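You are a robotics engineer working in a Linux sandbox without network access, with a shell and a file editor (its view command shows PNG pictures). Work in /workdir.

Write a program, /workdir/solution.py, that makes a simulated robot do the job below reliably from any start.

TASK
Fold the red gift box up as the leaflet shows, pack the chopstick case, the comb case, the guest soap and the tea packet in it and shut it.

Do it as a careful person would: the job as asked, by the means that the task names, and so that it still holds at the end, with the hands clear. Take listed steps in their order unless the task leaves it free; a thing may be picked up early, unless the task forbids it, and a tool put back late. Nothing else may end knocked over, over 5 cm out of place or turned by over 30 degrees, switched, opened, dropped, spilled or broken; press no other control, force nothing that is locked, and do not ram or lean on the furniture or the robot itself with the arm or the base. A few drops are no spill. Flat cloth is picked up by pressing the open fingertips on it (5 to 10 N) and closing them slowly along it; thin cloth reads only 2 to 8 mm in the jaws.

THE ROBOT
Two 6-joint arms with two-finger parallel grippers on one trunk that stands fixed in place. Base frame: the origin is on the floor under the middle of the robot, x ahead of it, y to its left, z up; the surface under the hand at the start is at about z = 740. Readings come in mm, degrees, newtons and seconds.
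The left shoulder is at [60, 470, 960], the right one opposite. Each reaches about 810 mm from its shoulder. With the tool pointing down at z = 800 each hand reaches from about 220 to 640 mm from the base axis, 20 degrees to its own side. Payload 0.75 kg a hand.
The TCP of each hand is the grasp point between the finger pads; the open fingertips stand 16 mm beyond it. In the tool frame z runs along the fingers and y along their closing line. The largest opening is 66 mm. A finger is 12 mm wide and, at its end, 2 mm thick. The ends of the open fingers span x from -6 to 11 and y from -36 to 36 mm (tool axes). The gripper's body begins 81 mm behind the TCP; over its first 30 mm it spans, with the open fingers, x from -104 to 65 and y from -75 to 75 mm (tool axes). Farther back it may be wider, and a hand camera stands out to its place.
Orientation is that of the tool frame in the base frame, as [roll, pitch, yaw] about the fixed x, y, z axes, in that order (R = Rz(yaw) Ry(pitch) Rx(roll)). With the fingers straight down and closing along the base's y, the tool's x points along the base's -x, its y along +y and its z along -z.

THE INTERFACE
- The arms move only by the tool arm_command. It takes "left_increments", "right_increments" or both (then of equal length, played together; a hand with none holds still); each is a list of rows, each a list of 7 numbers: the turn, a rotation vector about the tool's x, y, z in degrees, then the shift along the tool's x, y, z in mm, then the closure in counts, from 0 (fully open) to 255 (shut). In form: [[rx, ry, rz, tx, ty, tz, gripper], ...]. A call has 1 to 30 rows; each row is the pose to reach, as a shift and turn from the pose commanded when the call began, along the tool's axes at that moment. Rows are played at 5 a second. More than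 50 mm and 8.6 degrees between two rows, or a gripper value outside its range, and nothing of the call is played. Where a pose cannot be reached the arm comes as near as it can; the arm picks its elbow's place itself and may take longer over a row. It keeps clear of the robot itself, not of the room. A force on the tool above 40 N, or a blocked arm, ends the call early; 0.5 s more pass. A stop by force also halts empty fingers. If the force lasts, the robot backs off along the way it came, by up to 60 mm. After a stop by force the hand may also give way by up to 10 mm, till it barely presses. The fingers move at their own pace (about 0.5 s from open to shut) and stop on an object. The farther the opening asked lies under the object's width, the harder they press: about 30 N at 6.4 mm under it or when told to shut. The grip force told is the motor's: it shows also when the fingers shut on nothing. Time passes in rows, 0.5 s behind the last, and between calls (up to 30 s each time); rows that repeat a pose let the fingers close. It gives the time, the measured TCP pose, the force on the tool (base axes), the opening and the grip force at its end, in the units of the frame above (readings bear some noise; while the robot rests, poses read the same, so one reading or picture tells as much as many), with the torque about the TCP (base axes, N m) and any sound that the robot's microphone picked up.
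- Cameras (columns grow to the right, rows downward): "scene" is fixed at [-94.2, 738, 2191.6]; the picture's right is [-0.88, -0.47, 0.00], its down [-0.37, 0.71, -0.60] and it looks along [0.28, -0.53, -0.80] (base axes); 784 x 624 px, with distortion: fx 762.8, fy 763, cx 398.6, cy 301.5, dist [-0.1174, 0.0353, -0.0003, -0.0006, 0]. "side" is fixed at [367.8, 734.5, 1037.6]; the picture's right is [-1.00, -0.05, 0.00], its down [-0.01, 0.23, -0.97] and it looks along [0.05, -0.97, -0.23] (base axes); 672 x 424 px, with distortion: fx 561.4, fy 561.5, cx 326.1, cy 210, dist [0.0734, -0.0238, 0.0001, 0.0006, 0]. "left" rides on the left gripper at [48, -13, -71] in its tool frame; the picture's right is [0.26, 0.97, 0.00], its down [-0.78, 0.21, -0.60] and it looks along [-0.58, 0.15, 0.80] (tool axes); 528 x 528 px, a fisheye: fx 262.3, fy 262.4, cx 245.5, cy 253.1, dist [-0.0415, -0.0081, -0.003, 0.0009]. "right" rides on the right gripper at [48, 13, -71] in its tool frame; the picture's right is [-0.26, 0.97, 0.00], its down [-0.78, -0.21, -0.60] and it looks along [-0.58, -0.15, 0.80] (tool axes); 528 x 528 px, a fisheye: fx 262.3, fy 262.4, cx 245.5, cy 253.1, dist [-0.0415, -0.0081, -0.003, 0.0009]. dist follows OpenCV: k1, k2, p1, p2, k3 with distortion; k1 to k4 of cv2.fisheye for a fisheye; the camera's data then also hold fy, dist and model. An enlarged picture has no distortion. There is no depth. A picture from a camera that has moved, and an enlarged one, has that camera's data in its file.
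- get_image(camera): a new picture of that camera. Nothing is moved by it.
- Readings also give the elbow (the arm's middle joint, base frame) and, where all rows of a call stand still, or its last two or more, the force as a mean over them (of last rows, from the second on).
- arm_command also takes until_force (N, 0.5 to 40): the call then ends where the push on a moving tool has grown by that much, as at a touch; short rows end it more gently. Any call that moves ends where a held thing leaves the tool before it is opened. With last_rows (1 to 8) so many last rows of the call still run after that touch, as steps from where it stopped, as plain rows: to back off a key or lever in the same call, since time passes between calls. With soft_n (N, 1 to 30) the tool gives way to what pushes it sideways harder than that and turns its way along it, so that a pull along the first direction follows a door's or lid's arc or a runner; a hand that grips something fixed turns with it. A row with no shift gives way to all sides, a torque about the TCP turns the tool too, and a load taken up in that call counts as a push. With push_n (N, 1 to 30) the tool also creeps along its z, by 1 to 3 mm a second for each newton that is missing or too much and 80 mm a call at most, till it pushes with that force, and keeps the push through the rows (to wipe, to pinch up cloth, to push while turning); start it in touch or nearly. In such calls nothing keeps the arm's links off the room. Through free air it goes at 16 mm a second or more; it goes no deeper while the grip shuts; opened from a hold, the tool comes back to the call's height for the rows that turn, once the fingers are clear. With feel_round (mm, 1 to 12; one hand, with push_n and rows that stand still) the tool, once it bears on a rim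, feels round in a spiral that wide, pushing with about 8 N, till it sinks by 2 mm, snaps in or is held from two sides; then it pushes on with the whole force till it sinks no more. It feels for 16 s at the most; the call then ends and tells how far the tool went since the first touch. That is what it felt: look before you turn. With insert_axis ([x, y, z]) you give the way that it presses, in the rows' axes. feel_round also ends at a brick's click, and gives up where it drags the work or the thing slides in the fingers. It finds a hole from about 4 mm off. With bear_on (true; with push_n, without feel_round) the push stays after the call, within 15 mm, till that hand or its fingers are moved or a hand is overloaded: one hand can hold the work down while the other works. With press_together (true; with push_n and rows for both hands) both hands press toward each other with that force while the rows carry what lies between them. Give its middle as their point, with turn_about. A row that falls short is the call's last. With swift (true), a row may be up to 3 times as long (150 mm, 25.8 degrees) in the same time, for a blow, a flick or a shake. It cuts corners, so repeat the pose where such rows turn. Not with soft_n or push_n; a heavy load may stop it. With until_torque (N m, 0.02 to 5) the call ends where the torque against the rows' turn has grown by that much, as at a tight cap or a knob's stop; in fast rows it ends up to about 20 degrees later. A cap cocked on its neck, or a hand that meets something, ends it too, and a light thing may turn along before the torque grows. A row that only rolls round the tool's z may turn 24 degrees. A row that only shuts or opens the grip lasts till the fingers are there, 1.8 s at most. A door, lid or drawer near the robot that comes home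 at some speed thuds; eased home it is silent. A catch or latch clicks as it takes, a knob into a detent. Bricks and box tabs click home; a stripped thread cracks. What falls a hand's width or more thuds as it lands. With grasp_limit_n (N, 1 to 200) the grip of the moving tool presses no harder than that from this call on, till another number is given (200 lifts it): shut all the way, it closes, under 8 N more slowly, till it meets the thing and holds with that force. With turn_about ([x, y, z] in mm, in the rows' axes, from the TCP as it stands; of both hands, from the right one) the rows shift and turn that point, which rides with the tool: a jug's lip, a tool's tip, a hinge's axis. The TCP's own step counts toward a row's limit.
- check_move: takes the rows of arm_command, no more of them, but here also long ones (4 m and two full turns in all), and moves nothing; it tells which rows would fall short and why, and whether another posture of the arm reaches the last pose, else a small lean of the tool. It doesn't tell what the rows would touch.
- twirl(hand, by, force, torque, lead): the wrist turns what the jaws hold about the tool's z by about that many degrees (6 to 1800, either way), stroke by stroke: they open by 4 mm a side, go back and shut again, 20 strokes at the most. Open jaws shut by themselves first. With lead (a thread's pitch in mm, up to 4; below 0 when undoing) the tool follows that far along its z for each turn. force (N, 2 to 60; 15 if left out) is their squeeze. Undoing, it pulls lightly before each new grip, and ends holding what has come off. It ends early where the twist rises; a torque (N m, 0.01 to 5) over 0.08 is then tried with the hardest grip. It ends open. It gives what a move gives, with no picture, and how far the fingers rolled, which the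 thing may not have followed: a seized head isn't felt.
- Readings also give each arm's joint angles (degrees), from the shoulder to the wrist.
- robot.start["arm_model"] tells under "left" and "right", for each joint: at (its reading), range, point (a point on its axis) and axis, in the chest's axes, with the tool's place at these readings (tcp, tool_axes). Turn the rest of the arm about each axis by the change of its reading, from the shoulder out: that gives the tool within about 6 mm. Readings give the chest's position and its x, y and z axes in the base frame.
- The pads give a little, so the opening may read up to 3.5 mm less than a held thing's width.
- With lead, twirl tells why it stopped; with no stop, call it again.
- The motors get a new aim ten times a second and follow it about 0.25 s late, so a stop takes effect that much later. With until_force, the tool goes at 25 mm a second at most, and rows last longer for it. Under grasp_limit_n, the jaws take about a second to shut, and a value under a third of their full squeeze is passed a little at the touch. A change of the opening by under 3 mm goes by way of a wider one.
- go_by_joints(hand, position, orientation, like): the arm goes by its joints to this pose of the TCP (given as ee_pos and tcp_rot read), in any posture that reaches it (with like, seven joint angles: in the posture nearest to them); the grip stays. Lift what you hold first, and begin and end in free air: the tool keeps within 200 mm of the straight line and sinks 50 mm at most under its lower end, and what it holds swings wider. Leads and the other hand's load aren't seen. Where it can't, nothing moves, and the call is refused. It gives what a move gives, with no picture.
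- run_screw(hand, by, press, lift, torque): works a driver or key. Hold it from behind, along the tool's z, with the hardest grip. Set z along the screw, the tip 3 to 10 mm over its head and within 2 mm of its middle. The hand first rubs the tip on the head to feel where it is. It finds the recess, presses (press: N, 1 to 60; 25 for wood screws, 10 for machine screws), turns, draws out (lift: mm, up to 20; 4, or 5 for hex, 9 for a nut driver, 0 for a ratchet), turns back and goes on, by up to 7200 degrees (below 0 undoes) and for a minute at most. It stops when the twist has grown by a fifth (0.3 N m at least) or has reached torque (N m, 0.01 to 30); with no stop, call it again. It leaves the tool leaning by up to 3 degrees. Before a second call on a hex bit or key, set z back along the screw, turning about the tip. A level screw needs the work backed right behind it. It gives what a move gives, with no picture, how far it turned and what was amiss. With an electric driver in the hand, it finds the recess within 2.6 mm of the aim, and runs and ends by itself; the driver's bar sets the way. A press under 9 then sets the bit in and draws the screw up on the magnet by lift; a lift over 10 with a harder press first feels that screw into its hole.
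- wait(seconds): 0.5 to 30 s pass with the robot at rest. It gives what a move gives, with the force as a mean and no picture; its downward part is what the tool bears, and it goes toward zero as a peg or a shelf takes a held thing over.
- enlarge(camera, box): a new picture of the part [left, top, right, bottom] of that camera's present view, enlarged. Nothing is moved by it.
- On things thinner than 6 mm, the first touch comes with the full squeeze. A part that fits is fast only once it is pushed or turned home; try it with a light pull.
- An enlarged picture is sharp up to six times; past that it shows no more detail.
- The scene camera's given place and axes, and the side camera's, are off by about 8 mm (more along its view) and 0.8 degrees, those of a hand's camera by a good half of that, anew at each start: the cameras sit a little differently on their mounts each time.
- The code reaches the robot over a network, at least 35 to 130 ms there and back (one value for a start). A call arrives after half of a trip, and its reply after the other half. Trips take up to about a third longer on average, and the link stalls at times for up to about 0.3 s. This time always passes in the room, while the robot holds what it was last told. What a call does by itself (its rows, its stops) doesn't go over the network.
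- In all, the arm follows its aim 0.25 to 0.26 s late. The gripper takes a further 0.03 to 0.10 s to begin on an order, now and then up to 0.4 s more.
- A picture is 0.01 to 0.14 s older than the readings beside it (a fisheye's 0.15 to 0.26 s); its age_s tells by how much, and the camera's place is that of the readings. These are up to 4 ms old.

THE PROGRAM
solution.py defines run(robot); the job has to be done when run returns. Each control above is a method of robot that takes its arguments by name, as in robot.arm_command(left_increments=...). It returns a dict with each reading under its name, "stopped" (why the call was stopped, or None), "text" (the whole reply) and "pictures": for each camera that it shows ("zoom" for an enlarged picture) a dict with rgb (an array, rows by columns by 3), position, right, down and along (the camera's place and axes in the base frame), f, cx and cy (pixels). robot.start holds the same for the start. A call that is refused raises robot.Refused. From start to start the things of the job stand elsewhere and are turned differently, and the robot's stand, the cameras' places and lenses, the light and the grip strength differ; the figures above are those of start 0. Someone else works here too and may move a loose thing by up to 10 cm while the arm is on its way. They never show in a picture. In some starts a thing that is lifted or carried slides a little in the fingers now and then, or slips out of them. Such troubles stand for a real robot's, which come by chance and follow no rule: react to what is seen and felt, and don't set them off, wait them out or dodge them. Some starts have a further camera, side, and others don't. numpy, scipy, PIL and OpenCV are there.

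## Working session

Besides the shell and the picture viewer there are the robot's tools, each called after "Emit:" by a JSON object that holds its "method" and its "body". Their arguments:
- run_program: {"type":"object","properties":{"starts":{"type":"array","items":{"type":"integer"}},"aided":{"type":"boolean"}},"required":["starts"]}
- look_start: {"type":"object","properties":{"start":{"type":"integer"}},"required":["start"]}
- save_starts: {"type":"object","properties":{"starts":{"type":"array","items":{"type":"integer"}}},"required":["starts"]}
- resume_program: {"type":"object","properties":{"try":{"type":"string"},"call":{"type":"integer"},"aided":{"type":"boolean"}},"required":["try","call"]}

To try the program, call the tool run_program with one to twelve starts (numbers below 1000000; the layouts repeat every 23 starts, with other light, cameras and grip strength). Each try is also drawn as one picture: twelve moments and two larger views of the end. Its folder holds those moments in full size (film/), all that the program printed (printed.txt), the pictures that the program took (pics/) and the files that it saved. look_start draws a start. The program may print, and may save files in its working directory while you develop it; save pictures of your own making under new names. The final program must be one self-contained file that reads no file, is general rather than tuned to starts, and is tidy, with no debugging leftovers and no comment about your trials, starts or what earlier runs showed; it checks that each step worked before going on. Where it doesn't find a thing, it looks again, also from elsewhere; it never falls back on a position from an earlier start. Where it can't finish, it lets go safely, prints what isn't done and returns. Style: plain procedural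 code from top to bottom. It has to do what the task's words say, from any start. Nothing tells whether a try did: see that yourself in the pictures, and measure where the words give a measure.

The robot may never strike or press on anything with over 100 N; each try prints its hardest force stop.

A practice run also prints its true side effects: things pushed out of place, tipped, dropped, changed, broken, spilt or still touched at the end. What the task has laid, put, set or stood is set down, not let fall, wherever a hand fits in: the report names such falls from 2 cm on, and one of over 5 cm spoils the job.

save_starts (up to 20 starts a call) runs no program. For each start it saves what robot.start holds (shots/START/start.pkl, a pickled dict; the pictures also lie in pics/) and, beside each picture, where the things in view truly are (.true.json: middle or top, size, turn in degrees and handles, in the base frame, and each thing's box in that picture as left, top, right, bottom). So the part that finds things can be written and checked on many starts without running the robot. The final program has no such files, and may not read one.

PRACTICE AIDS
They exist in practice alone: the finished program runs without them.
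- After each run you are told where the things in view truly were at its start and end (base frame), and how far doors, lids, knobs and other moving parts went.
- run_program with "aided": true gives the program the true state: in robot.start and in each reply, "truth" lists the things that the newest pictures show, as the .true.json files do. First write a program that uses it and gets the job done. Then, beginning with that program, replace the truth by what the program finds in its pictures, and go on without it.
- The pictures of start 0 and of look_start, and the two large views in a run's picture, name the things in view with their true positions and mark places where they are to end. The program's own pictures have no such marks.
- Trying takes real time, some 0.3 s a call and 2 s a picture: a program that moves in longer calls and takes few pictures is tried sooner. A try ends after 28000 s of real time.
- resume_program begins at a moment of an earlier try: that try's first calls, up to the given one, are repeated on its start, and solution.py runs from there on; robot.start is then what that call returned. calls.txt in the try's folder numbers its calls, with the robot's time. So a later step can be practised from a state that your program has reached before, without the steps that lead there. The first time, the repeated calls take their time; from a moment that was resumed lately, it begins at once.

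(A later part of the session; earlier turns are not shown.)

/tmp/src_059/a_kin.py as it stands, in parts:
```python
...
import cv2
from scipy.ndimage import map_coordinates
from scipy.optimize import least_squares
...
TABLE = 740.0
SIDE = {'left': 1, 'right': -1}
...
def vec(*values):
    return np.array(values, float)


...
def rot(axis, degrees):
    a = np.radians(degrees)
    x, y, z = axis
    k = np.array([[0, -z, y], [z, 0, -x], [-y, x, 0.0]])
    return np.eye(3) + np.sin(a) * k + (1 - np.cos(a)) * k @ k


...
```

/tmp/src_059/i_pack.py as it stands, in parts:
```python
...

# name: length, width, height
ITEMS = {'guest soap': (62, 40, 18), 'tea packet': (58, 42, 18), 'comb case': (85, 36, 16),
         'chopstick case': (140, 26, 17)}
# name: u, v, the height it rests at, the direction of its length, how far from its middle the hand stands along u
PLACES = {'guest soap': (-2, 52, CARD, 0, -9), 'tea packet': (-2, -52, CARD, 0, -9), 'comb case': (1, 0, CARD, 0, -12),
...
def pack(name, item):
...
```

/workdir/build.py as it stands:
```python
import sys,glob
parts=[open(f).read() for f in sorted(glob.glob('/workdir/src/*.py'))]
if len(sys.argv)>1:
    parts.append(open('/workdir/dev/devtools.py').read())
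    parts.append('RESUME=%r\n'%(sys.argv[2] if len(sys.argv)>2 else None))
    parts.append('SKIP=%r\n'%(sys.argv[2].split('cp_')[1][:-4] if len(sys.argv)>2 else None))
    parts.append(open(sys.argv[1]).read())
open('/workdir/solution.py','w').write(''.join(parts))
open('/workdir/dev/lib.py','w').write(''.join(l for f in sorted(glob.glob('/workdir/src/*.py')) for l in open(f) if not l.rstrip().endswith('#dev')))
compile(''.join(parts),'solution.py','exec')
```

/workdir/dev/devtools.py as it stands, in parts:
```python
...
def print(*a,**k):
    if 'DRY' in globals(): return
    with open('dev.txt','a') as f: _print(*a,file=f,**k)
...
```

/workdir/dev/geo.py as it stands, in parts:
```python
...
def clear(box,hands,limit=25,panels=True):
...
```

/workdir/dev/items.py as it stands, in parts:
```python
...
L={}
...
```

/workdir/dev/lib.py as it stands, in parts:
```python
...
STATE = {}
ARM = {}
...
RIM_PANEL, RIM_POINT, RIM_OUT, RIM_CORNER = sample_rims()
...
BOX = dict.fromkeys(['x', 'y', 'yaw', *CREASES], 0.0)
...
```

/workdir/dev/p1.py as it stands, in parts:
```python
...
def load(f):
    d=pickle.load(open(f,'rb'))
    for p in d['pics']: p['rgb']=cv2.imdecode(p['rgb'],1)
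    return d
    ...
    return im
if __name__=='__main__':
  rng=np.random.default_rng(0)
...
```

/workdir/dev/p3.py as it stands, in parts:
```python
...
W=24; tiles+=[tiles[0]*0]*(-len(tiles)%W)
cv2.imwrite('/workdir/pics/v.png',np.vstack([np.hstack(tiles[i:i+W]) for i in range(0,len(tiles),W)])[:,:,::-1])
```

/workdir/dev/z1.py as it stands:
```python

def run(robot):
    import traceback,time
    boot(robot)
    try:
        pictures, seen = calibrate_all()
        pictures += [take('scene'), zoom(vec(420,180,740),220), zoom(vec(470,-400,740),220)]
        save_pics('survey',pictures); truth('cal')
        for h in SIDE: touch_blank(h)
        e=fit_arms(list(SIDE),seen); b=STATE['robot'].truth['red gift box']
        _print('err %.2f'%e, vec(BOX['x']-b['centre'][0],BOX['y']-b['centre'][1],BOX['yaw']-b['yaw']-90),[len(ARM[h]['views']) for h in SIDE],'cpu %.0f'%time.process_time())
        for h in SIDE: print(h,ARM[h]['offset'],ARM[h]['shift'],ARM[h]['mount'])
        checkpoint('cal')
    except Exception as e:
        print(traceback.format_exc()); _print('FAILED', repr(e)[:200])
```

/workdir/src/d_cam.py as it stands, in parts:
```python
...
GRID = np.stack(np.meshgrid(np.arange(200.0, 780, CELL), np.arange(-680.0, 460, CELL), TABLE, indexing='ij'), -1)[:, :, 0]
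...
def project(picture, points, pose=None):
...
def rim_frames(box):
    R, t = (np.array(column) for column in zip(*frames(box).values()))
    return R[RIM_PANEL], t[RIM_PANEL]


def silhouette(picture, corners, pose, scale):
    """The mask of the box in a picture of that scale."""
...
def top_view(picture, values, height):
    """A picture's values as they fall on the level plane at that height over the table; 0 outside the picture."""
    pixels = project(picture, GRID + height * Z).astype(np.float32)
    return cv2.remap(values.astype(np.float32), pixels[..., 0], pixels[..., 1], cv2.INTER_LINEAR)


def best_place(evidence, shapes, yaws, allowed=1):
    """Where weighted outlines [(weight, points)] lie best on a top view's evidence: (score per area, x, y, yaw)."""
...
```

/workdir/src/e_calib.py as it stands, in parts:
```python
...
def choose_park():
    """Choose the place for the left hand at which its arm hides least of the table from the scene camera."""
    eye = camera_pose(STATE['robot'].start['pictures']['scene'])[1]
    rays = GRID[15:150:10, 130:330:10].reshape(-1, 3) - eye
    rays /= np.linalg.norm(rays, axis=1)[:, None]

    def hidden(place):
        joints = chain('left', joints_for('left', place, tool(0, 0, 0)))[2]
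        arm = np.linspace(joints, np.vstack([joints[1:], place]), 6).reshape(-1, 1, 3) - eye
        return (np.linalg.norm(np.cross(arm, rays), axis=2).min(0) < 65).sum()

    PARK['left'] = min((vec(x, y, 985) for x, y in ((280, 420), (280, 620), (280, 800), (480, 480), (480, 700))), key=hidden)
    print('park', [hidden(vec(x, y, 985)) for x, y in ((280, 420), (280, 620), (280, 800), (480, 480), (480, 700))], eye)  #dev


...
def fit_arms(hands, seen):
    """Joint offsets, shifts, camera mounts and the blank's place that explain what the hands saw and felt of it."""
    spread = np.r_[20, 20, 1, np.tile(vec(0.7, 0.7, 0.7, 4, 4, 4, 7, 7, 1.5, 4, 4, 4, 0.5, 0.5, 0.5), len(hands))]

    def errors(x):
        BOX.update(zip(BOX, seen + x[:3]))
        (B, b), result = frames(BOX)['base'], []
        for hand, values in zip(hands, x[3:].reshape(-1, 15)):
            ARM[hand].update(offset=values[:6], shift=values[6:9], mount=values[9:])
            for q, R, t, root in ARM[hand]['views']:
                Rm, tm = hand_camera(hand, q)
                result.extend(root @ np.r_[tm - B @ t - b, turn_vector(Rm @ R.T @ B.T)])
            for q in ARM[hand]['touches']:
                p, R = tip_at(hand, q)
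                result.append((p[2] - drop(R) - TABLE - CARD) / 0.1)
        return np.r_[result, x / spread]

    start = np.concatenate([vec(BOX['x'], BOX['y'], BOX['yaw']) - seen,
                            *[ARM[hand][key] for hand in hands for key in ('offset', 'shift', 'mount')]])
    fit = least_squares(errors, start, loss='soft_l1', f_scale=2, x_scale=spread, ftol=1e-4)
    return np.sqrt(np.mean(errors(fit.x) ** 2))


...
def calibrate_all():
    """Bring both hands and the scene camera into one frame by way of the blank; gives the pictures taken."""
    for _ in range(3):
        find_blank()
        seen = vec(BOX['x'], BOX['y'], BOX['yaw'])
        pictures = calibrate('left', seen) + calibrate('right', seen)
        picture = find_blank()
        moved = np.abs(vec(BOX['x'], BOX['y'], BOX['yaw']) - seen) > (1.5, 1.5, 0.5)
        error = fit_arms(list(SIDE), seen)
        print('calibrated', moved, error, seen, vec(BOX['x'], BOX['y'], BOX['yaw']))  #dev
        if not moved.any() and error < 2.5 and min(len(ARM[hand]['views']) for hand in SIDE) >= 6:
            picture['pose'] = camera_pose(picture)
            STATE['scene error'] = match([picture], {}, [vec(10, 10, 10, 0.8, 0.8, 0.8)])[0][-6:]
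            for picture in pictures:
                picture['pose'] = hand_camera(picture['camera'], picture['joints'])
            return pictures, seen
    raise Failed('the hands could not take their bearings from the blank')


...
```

```bash
cd /workdir; python3 - <<'E'
s=open('src/e_calib.py').read()
s=s.replace("((280, 420), (280, 620), (280, 800), (480, 480), (480, 700))), key","((280, 420), (480, 480), (400, 830), (240, 860))), key")
s=''.join(l for l in s.splitlines(True) if "print('park'" not in l)
s=s.replace("spread = np.r_[20, 20, 1,","spread = np.r_[30, 30, 1.2,")
open('src/e_calib.py','w').write(s)
s=open('src/i_pack.py').read()
a=s.index('# name: length'); b=s.index('# name: u, v')
s=s[:a]+s[b:]
open('src/i_pack.py','w').write(s)
open('src/f_things.py','w').write('''

# ---------------------------------------------------------------- the things on the table

# name: length, width, height
ITEMS = {'guest soap': (62, 40, 18), 'tea packet': (58, 42, 18), 'comb case': (85, 36, 16),
         'chopstick case': (140, 26, 17)}
# name: x, y, yaw of each that lies on the table
LYING = {}


def colours(picture):
    """Masks of the pixels that look like the bare table and like each of the things to pack."""
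    if 'colours' not in picture:
        f = np.log(cv2.GaussianBlur(picture['rgb'].astype(np.float32), (0, 0), 0.8) + 3)
        f = np.stack([f[..., 1], f[..., 0] - f[..., 1], f[..., 2] - f[..., 1]], -1)
        table = top_view(picture, f, 0)[10:150:2, 40:340:2].reshape(-1, 3)
        table = table[table[:, 0] > np.percentile(table[table[:, 0] > 0, 0], 90) - 0.3]
        light, red, blue = np.moveaxis(f - np.median(table, axis=0), -1, 0)
        masks = {'table': (light > -0.6) & (np.abs(red) < 0.1) & (np.abs(blue) < 0.1),
                 'guest soap': (red > 0.14) & (blue > 0.08) & (blue > 0.25 * red),
                 'tea packet': (blue < -0.5) & (red < 0.55) & (light > -1),
                 'comb case': (red < -0.3) & (blue < 0.1),
                 'chopstick case': (np.abs(red) < 0.4) & ((light < -0.8) | ((blue > 0.12) & (red < 0.05))),
                 'card': (red > 0.55) & (np.abs(blue) < 0.4)}
        seen = ~ARM[picture['camera']]['blind'] if picture['camera'] in SIDE else True
        picture['colours'] = {name: np.float32(mask & seen) for name, mask in masks.items()}
    return picture['colours']


def footprint(name, place=(0, 0, 0), margin=0):
    """The corners of a lying thing's outline."""
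    half = vec(*ITEMS[name][:2]) / 2 + margin
    return vec((1, 1), (-1, 1), (-1, -1), (1, -1)) * half @ rot(Z, place[2])[:2, :2].T + place[:2]


def find_item(name, pictures, near=None):
    """Where a thing lies, as x, y, yaw, searched for everywhere or near a place; None if it does not show."""
    height = ITEMS[name][2]
    shown, bare = (np.max([top_view(p, sum(colours(p)[n] for n in names), height / 2) for p in pictures], 0)
                   for names in ([name], ['table', 'card']))
    allowed = 1 if near is None else np.linalg.norm(GRID[..., :2] - near[:2], axis=2) < 130
    score, *place = best_place(shown * (1 - bare) - bare, [(-1, footprint(name, margin=9)), (1, footprint(name))],
                               range(0, 180, 10), allowed)

    def covers(place):
        corners, total = np.vstack([np.c_[footprint(name, place), [TABLE + z] * 4] for z in (0, height)]), vec(0, 0, 0)
        for picture in pictures:
            hull = cv2.convexHull(np.float32(project(picture, corners)))[:, 0]
            low, high = np.int32(np.clip([hull.min(0), hull.max(0) + 2], 0, picture['rgb'].shape[1::-1]))
            if np.all(high > low):
                mask = np.zeros((high - low)[::-1], np.uint8)
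                cv2.fillConvexPoly(mask, np.int32(16 * (hull - low)), 1, shift=4)
                total += [(colours(picture)[n][low[1]:high[1], low[0]:high[0]] * mask).sum() for n in (name, 'table', 'card')]
        return total[0] - total[1] - total[2], total[0] / (total.sum() + 1)

    place = vec(*place)
    for step in (4, 4, 2, 2, 1, 1, 0.5):
        for axis in np.eye(3):
            place = max((place + k * step * axis for k in (0, -1, 1)), key=lambda option: covers(option)[0])
    print('   find', name, '%.2f %.2f' % (score, covers(place)[1]), place)  #dev
    return place if score > 0.4 and covers(place)[1] > 0.7 else None


def survey(pictures):
    """Find what stands on the table: the space above which no picture shows the bare table or the blank."""
    heights = np.arange(8, 230, 12)
    points = GRID[4::2, ::2, None] + heights[:, None] * Z
    bare, seen = np.zeros(points.shape[:3]), np.zeros(points.shape[:3])
    R, t = rim_frames(BOX)
    for picture in pictures:
        blank = silhouette(picture, np.einsum('nij,nj->ni', R, RIM_CORNER) + t, picture['pose'], 1)
        free = colours(picture)['table'] + colours(picture)['card'] * blank
        free = cv2.erode(cv2.morphologyEx(free, cv2.MORPH_CLOSE, np.ones((3, 3))), np.ones((3, 3)))
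        visible = np.float32(~ARM[picture['camera']]['blind']) if picture['camera'] in SIDE else np.ones_like(free)
        pixels = project(picture, points.reshape(len(points), -1, 3)).astype(np.float32)
        for total, values in ((bare, free), (seen, visible)):
            total += cv2.remap(values, pixels[..., 0], pixels[..., 1], cv2.INTER_NEAREST).reshape(total.shape)
    solid = np.logical_and.accumulate(bare <= 0.15 * seen, axis=2)
    for name, place in LYING.items():
        solid[distance_to(name, place, points[:, :, 0]) < 9] = False
    STATE['solid'] = points[solid & ~binary_erosion(solid, border_value=1)]


def distance_to(name, place, points):
    """How far points lie from a lying thing, seen from above."""
    local = (points[..., :2] - place[:2]) @ rot(Z, place[2])[:2, :2]
    return np.linalg.norm(np.maximum(np.abs(local) - vec(*ITEMS[name][:2]) / 2, 0), axis=-1)
''')
s=open('src/a_kin.py').read()
s=s.replace("import map_coordinates","import binary_erosion, map_coordinates")
open('src/a_kin.py','w').write(s)
E
python3 build.py dev/z1.py; cd dev; cat > p5.py <<'E'
from p1 import *
import items
def setup(r):
    d=load('/workdir/runs/%s/survey.pkl'%r); BOX.update(d['BOX']); ARM.update(d['ARM']); STATE['scene error']=d['err']; LYING.clear(); return d
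if __name__=='__main__':
  ims=[]
  for r in sorted(glob.glob('/workdir/runs/%s*/survey.pkl'%sys.argv[1])):
    r=r.split('/')[3]; d=setup(r); P=d['pics']; T=items.L[int(r.split('start')[1])%23]; t=time.process_time()
    b=T['red gift box']; off=vec(BOX['x']-b['centre'][0],BOX['y']-b['centre'][1]); o=r[-2:]
    views=[P[i] for i in (9,10,20,21,22)]
    for n in ITEMS:
        pl=find_item(n,views)
        if pl is None: o+=' None!'; continue
        LYING[n]=pl; o+=' %s'%np.r_[pl[:2]-off-T[n]['centre'][:2],(pl[2]-T[n]['yaw']+90)%180-90]
    t1=time.process_time(); survey(P[:23]); S=STATE['solid']; print(o,len(S),'%.1f %.1f'%(t1-t,time.process_time()-t1))
    im=np.zeros((290,570),np.float32)
    for p in S[np.argsort(S[:,2])]: cv2.circle(im,(int((460-p[1])/2),int((780-p[0])/2)),2,float(p[2]-740+30),-1)
    im=cv2.applyColorMap(np.uint8(im.clip(0,255)),cv2.COLORMAP_TURBO)
    for n,pl in LYING.items(): cv2.polylines(im,[np.int32([[(460-y)/2,(780-x)/2] for x,y in footprint(n,pl)])],True,(255,255,255))
    cv2.putText(im,r[-2:],(250,200),0,.6,(255,255,255),1); ims.append(im)
  ims+=[ims[0]*0]*(-len(ims)%3)
  cv2.imwrite('/workdir/pics/v.png',np.vstack([np.hstack(ims[i:i+3]) for i in range(0,len(ims),3)]))
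E
python3 p5.py 060
```

```text
47 [ 0.2 -0.1 -3. ] [-0.3  0.4  0. ] [ 0.2 -0.1  1.5] [ 0.7 -1.6  0. ] 2537 0.7 1.2
51 [ 2.  -0.9  1. ] [-0.5  0.1  1. ] [-3.   0.6 -1. ] [-5.  -2.4 -1. ] 2599 0.7 1.0
53 [ 1.2 -1.8 -1. ] [-0.3  0.7 -1.5] [-1.3 -0.3 -0.5] [ 1.7 -1.8 -1. ] 2111 0.7 0.9
54 [-1.7 -1.4 -2. ] [ 0.8  1.6 -1. ] [-0.2 -0.4  0.5] [-404.2 -362.4  -55. ] 3019 0.7 1.0
56 [ 2.6 -2.6  0. ] [-0.4 -1.6 -1. ] [-2.4 -0.6  0. ] [-0.4 -1.6  0. ] 2482 0.7 1.0
59 [ 0.7  0.  -2. ] [-0.3  0.   1. ] [-0.3  0.  -0.5] [-361.3    6.    34. ] 3050 0.7 1.0
62 [-0.2 -0.7 -0.5] [0.8 0.8 0.5] [0.3 1.3 0. ] [1.3 0.3 0. ] 3298 0.6 1.0
65 [ 0.7  0.9 -2. ] [0.7 1.4 2. ] [3.7 2.9 1. ] [-269.3  -28.1  -16. ] 2905 0.7 1.0
66 [-0.7 -1.6 -1. ] [ 0.8  0.4 -2. ] [ 0.8  0.4 -1. ] [ 0.8 -2.1  0. ] 2498 0.8 1.1
67 [-2.9  1.5 -1. ] [ 1.1  0.5 -0.5] [-0.4 -0.   0.5] [-3.9  1.5  0. ] 2452 0.8 1.1
```

```bash
cd /workdir; python3 - <<'E'
s=open('src/f_things.py').read()
s=s.replace("allowed = 1 if near is None else np.linalg.norm(GRID[..., :2] - near[:2], axis=2) < 130","allowed = (GRID[..., 0] > 230) & (near is None or np.linalg.norm(GRID[..., :2] - near[:2], axis=2) < 130)")
s=s.replace("    print('   find', name,","    STATE['found'] = score, covers(place)[1]  #dev\n    print('   find', name,")
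s=s.replace("covers(place)[1]  #dev\n    print","covers(place)[1]\n    print")
open('src/f_things.py','w').write(s)
s=open('dev/p5.py').read()
s=s.replace("+90)%180-90]","+90)%180-90]+'%.2f/%.2f'%STATE['found']")
open('dev/p5.py','w').write(s)
E
python3 build.py dev/z1.py; cd dev; python3 p5.py 060
```

```text
47 [ 0.2 -0.1 -3. ]0.86/0.94 [-0.3  0.4  0. ]0.86/0.99 [ 0.2 -0.1  1.5]0.83/0.93 [ 0.7 -1.6  0. ]0.71/0.82 2537 0.7 1.1
51 [ 2.  -0.9  1. ]0.87/0.94 [-0.5  0.1  1. ]0.85/0.96 [-3.   0.6 -1. ]0.84/0.97 [-5.  -2.4 -1. ]0.76/0.82 2599 0.8 1.0
53 [ 1.2 -1.8 -1. ]0.86/0.94 [-0.3  0.7 -1.5]0.88/0.96 [-1.3 -0.3 -0.5]0.78/0.97 [ 1.7 -1.8 -1. ]0.69/0.80 2111 0.8 1.0
54 [-1.7 -1.4 -2. ]0.86/0.92 [ 0.8  1.6 -1. ]0.88/0.99 [-0.2 -0.4  0.5]0.87/0.90 None! 3362 0.7 0.8
56 [ 2.6 -2.6  0. ]0.86/0.93 [-0.4 -1.6 -1. ]0.85/0.97 [-2.4 -0.6  0. ]0.85/0.95 [-0.4 -1.6  0. ]0.58/0.72 2482 0.7 0.9
59 [ 0.7  0.  -2. ]0.88/0.94 [-0.3  0.   1. ]0.83/1.00 [-0.3  0.  -0.5]0.91/0.95 None! 3250 0.7 0.9
62 [-0.2 -0.7 -0.5]0.88/0.96 [0.8 0.8 0.5]0.85/0.99 [0.3 1.3 0. ]0.87/0.96 [1.3 0.3 0. ]0.74/0.86 3298 0.7 0.9
65 [ 0.7  0.9 -2. ]0.79/0.91 [0.7 1.4 2. ]0.86/0.98 [3.7 2.9 1. ]0.84/0.92 None! 2905 0.6 0.8
66 [-0.7 -1.6 -1. ]0.89/0.93 [ 0.8  0.4 -2. ]0.81/0.94 [ 0.8  0.4 -1. ]0.89/0.94 [ 0.8 -2.1  0. ]0.61/0.80 2498 0.7 0.9
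67 [-2.9  1.5 -1. ]0.86/0.93 [ 1.1  0.5 -0.5]0.78/0.99 [-0.4 -0.   0.5]0.76/0.96 [-3.9  1.5  0. ]0.66/0.75 2452 0.7 0.9
```

View /workdir/pics/v.png

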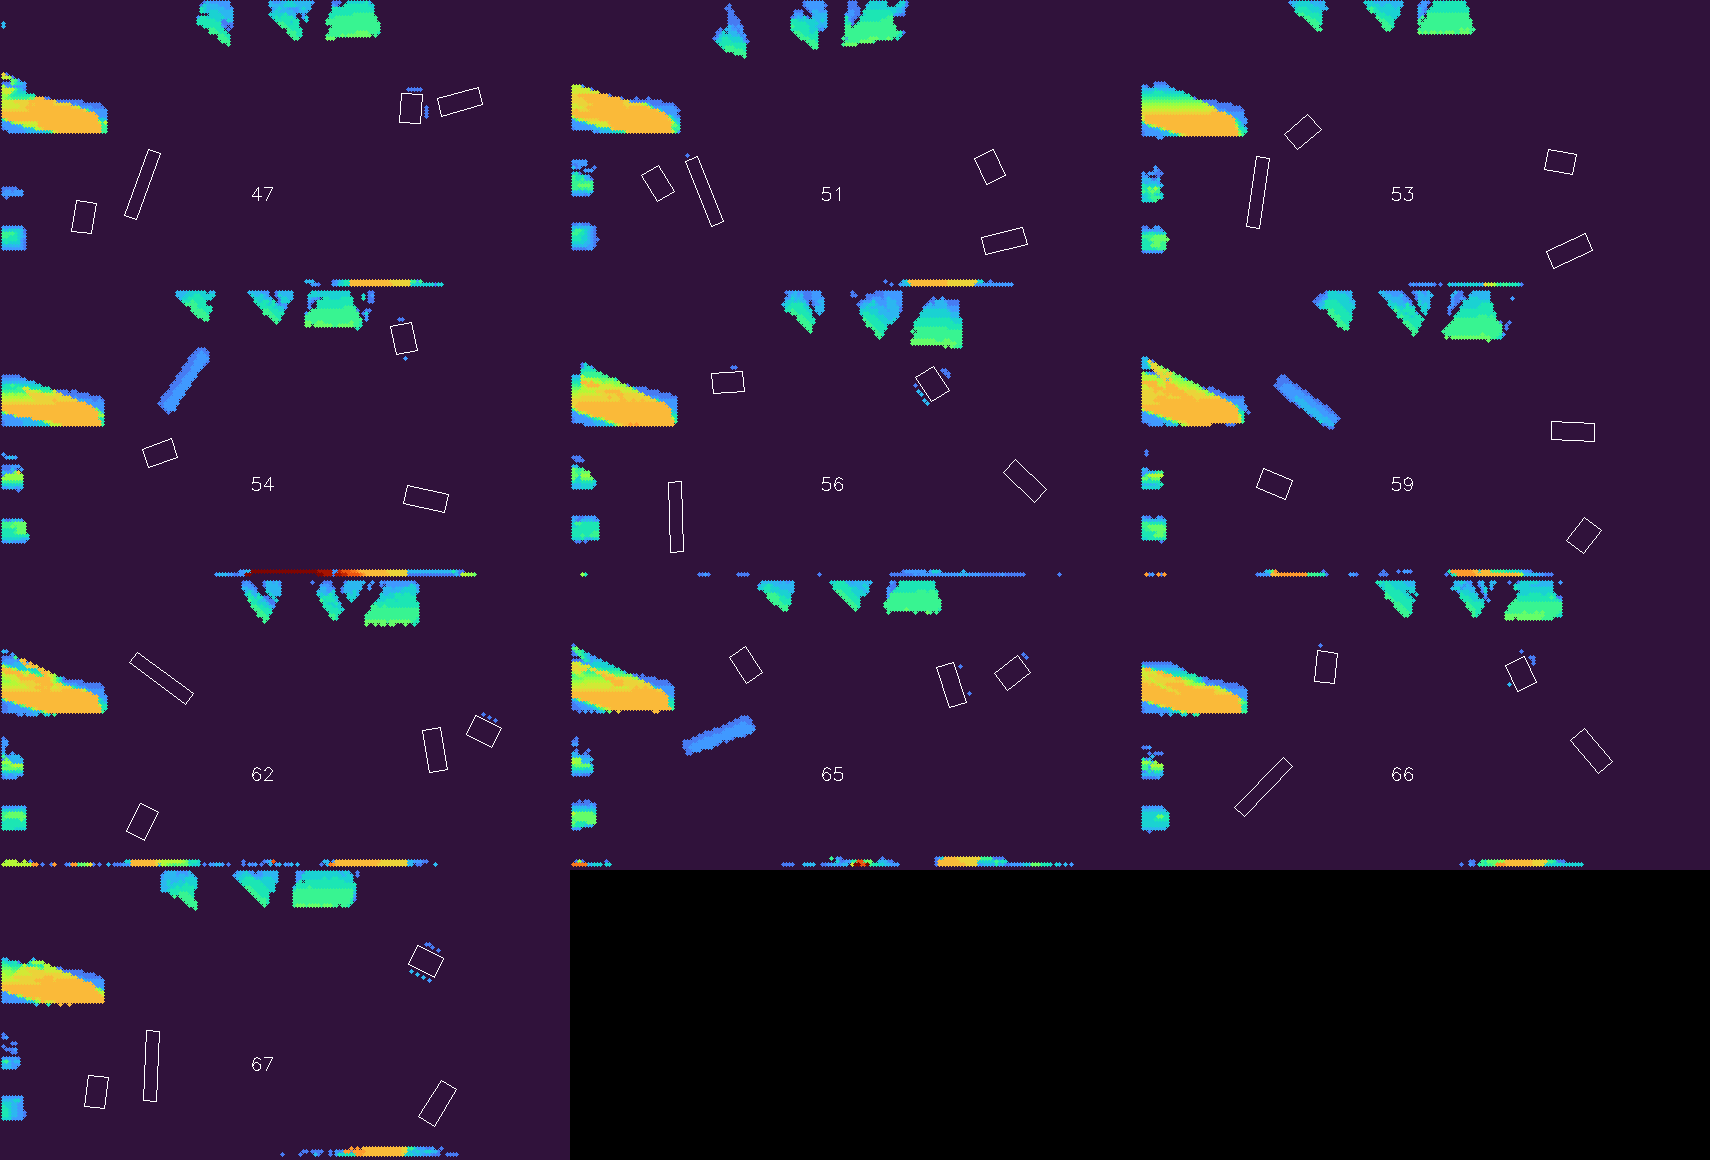

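```bash
cd /workdir/dev; cat > p6.py <<'E'
from p5 import *
rows=[]
for r in ('060_start54','060_start59','060_start67'):
    d=setup(r); P=d['pics']; a=[]
    for i in (0,9,10,4):
        im=P[i]['rgb'][:330,40:470].copy(); m=colours(P[i])['table'][:330,40:470]
        a.append(np.vstack([(255*(im/255.)**0.8).astype(np.uint8)[:,:,::-1]]))
    rows.append(np.hstack(a))
cv2.imwrite('/workdir/pics/v.png',np.vstack(rows))
E
python3 p6.py
```

```text
(no output)
```

View /workdir/pics/v.png

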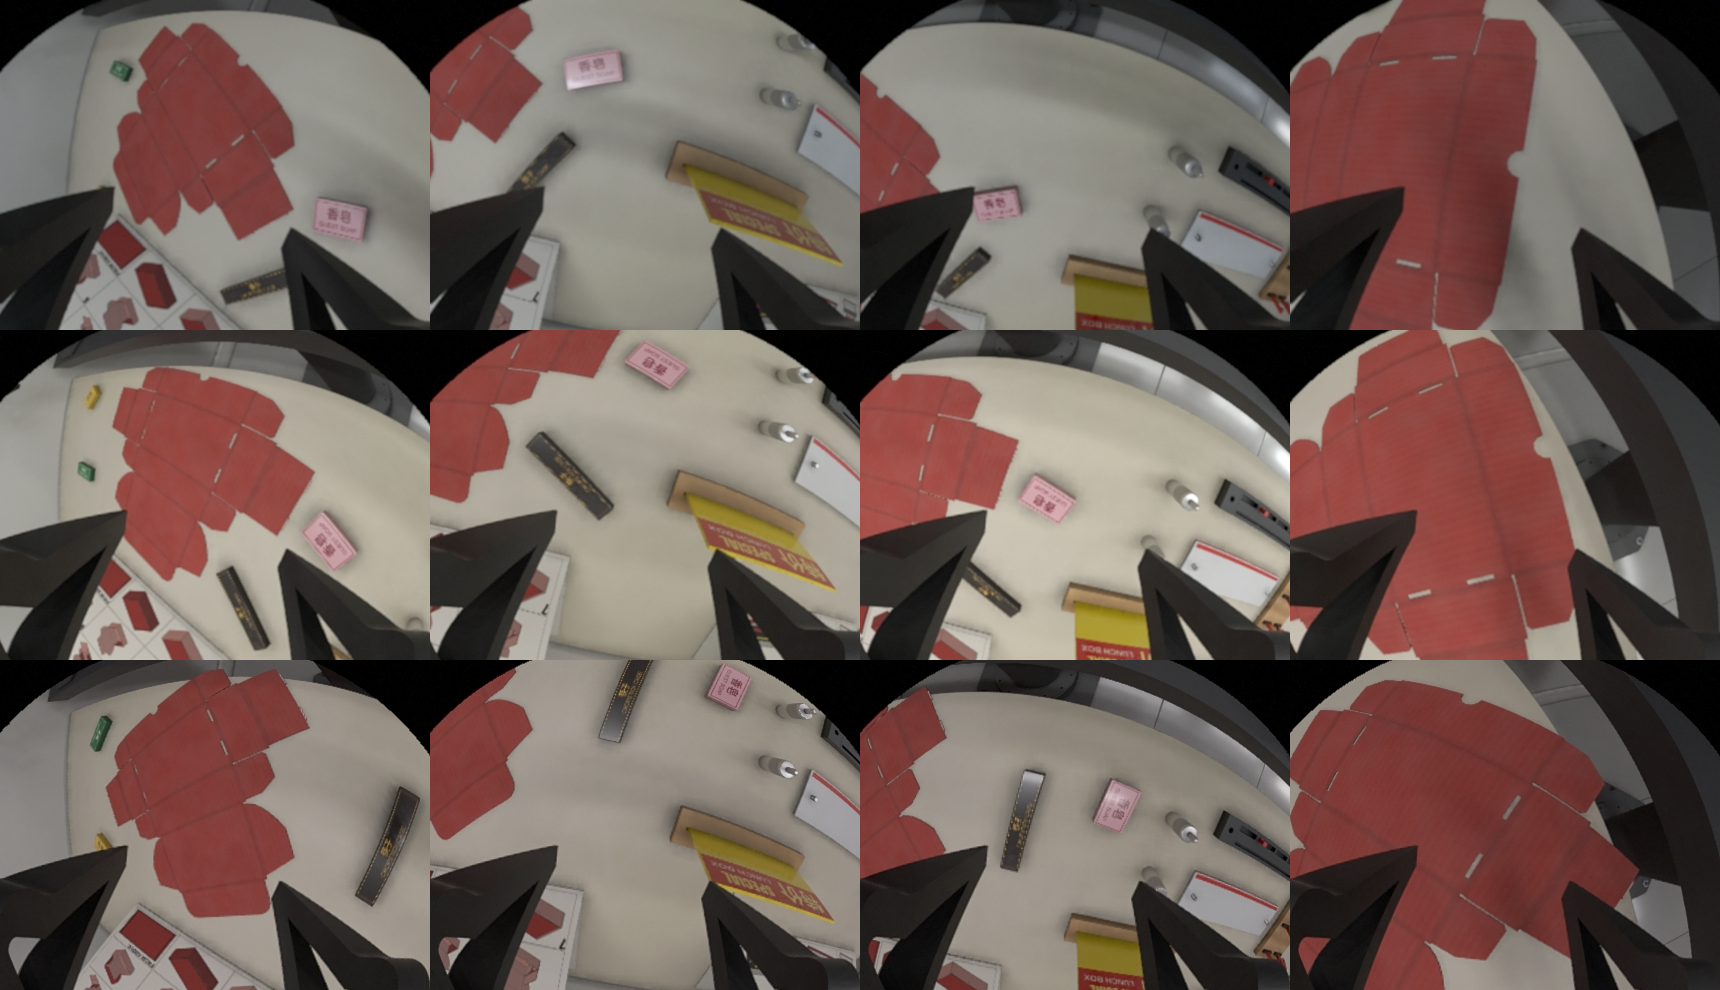

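```bash
cd /workdir; python3 - <<'E'
s=open('src/f_things.py').read()
s=s.replace('''        masks = {'table': (light > -0.6) & (np.abs(red) < 0.1) & (np.abs(blue) < 0.1),''','''        uneven = cv2.morphologyEx(light, cv2.MORPH_GRADIENT, np.ones((3, 3))) > 0.07
        uneven = cv2.morphologyEx(np.uint8(uneven), cv2.MORPH_CLOSE, np.ones((9, 9))) > 0
        masks = {'table': (light > -0.6) & (np.abs(red) < 0.1) & (np.abs(blue) < 0.12),
                 'bare': (light > -0.6) & (np.abs(red) < 0.07) & (np.abs(blue) < 0.055) & ~uneven,''')
s=s.replace('''        free = colours(picture)['table'] + colours(picture)['card'] * blank
        free = cv2.erode(cv2.morphologyEx(free, cv2.MORPH_CLOSE, np.ones((3, 3))), np.ones((3, 3)))
''','''        free = np.maximum(colours(picture)['bare'], cv2.dilate(colours(picture)['card'] * blank, np.ones((9, 9))))
''')
s=s.replace('''    shown, bare = (np.max([top_view(p, sum(colours(p)[n] for n in names), height / 2) for p in pictures], 0)
                   for names in ([name], ['table', 'card']))
''','''    shown, bare = (np.sum([top_view(p, sum(colours(p)[n] for n in names), height / 2) for p in pictures], 0)
                   for names in ([name], ['table', 'card']))
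''').replace("best_place(shown * (1 - bare) - bare,","best_place((shown - bare) / (shown + bare + 0.2),")
open('src/f_things.py','w').write(s)
E
python3 build.py dev/z1.py; cd dev; python3 p5.py 060; python3 - <<'E'
from p5 import *
a=cv2.imread('/workdir/pics/v.png')[:580]; rows=[]
for r in ('060_start54','060_start67'):
    d=setup(r); P=d['pics']
    rows.append(np.hstack([np.uint8(np.stack([colours(P[i])[n][:285,40:467] for n in ('bare','table','chopstick case')],-1)*200) for i in (0,9,10,22)]))
b=np.vstack(rows); cv2.imwrite('/workdir/pics/v.png',np.vstack([a[:,:1708],b]))
E
```

```text
47 [ 0.2 -0.1 -3. ]0.78/0.94 [-0.3 -0.1  1.5]0.75/0.98 [ 0.2 -0.1  1.5]0.73/0.93 [ 0.7 -1.6  0. ]0.70/0.79 11004 0.6 1.0
51 [ 2.  -0.9  1. ]0.77/0.94 [-0.5  0.1  1. ]0.76/0.94 [-3.   0.6 -1. ]0.74/0.97 [ 1.   0.1 -1. ]0.74/0.80 16151 0.7 0.9
53 [ 1.2 -1.8 -1. ]0.74/0.94 [-1.3  0.2  0. ]0.78/0.94 [-1.3 -0.3 -0.5]0.69/0.97 [-2.3 -1.3 -0.5]0.71/0.75 14576 0.6 0.8
54 [-1.7 -1.4 -2. ]0.79/0.89 [ 0.8  1.6 -1. ]0.71/0.97 [-0.2 -0.4  0.5]0.79/0.90 None! 10786 0.6 0.8
56 [ 3.6 -3.6 -1. ]0.77/0.92 [ 0.1 -1.6 -0.5]0.72/0.96 [-1.4  0.4 -1. ]0.76/0.95 None! 14241 0.7 0.9
59 [ 0.7  0.  -2. ]0.84/0.94 [-0.3  1.  -0.5]0.72/1.00 [-0.3  0.  -0.5]0.82/0.95 None! 13390 0.7 1.2
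62 [-0.2 -0.7 -0.5]0.80/0.96 [ 0.8  1.3 -0.5]0.76/0.99 [0.3 1.3 0. ]0.77/0.96 [0.8 0.3 0. ]0.68/0.85 15485 1.0 1.2
65 [-0.3  0.9  0. ]0.71/0.91 [0.7 1.4 2. ]0.74/0.97 [2.7 1.9 0.5]0.73/0.92 None! 11135 0.8 1.2
66 [-0.2 -1.6 -4. ]0.76/0.92 [ 0.8 -0.6 -7. ]0.64/0.94 [ 0.8  0.4 -1. ]0.77/0.94 [-0.2 -1.6  1. ]0.61/0.77 10312 0.8 1.3
67 [-2.9  1.5 -1. ]0.74/0.92 [ 1.1  0.5 -0.5]0.65/0.99 [-0.4 -0.   0.5]0.69/0.96 None! 11731 0.9 1.2
```

View /workdir/pics/v.png

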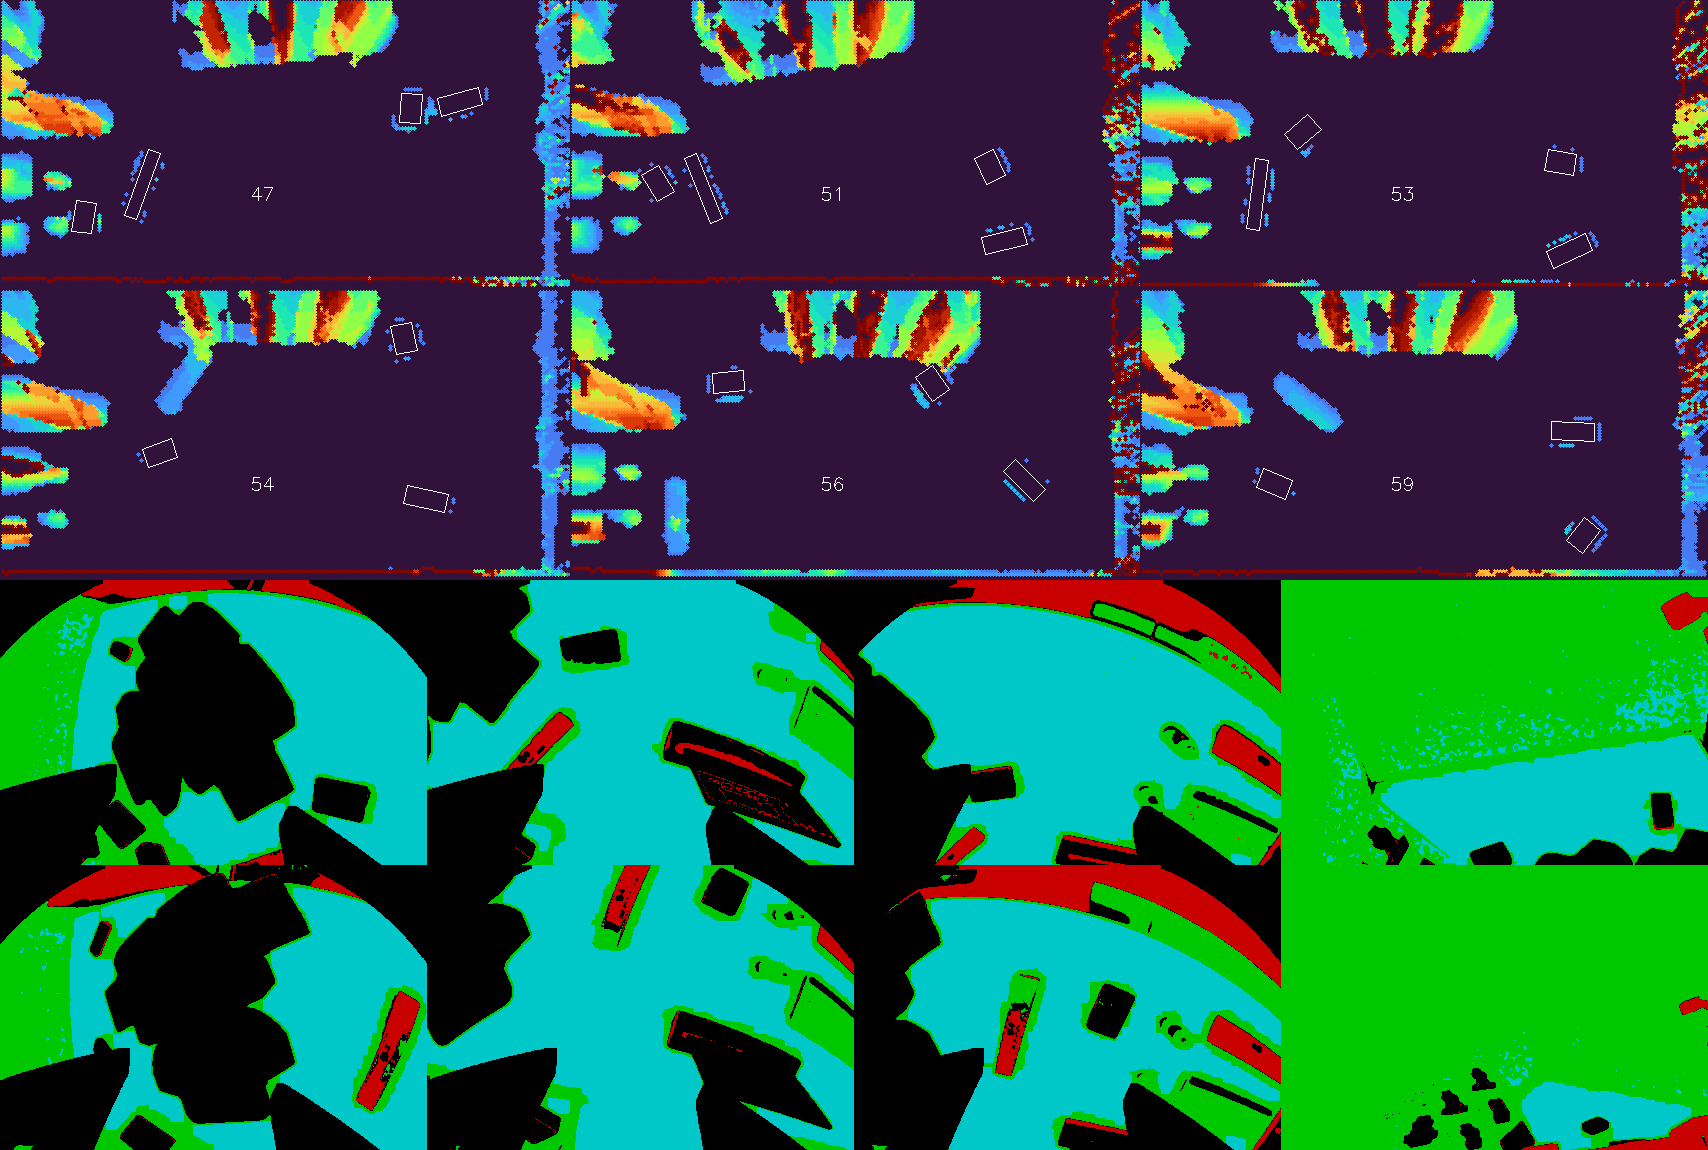

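```bash
cd /workdir/dev; cat > p7.py <<'E'
from p5 import *
for r in sorted(glob.glob('/workdir/runs/060*/survey.pkl')):
    r=r.split('/')[3]; d=setup(r); P=d['pics']; T=items.L[int(r.split('start')[1])%23]; o=r[-2:]; n='chopstick case'
    for views in ([0,9,10,11,20,21,22],[9],[10],[0],[22]):
        pl=find_item(n,[P[i] for i in views]); o+=' | %.2f/%.2f'%STATE['found']+('' if pl is None else ' %.0f'%np.linalg.norm(pl[:2]-T[n]['centre'][:2]))
    o+='  absent:'
    for n,near in (('chopstick case',(450,-400)),('guest soap',(600,-400)),('tea packet',(500,200)),('comb case',(400,200))):
        find_item(n,[P[i] for i in [0,9,10,11,20,21,22]],vec(*near)); o+=' %.2f/%.2f'%STATE['found']
    print(o)
E
python3 p7.py
```

```text
47 | 0.61/0.71 5 | 0.53/0.69 | 0.61/0.83 5 | 0.28/0.49 | 0.59/0.89 6  absent: 0.18/0.17 0.35/0.00 0.53/1.00 0.20/0.00
51 | 0.64/0.68 | 0.59/0.92 4 | 0.59/0.73 16 | 0.35/0.49 | 0.63/0.85 4  absent: 0.13/0.01 0.06/0.00 0.49/0.98 0.23/0.00
53 | 0.66/0.74 2 | 0.62/0.86 16 | 0.60/0.80 1 | 0.33/0.82 | 0.56/0.66  absent: 0.12/0.00 0.10/0.00 0.39/0.92 0.21/0.00
54 | 0.54/0.62 | 0.42/0.94 1 | 0.57/0.83 2 | 0.50/0.78 4 | 0.28/0.28  absent: 0.21/0.06 0.36/0.00 0.36/0.99 0.26/0.00
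56 | 0.62/0.75 4 | 0.37/0.79 | 0.39/0.52 | 0.62/0.92 2 | 0.63/0.91 5  absent: 0.20/0.09 0.25/0.00 0.35/0.00 0.12/0.00
59 | 0.55/0.65 | 0.64/0.90 1 | 0.44/0.90 5 | 0.55/0.84 1 | 0.18/0.05  absent: 0.20/0.07 0.29/0.00 0.39/0.99 0.25/0.00
62 | 0.70/0.85 4 | 0.64/0.91 5 | 0.51/0.91 4 | 0.57/0.85 5 | 0.49/0.70  absent: 0.16/0.05 0.16/0.00 0.42/0.97 0.24/0.00
65 | 0.58/0.60 | 0.27/1.00 | 0.60/0.89 5 | 0.24/0.27 | 0.64/0.89 7  absent: 0.24/0.19 0.35/0.00 0.39/0.93 0.09/0.00
66 | 0.53/0.72 4 | 0.57/0.89 4 | 0.42/0.48 | 0.36/0.53 | 0.56/0.94 4  absent: 0.18/0.08 0.35/0.00 0.45/1.00 0.09/0.00
67 | 0.56/0.75 5 | 0.47/0.96 23 | 0.47/0.60 | 0.62/0.89 8 | 0.44/0.86 7  absent: 0.26/0.23 0.35/0.00 0.35/0.92 0.22/0.00
```

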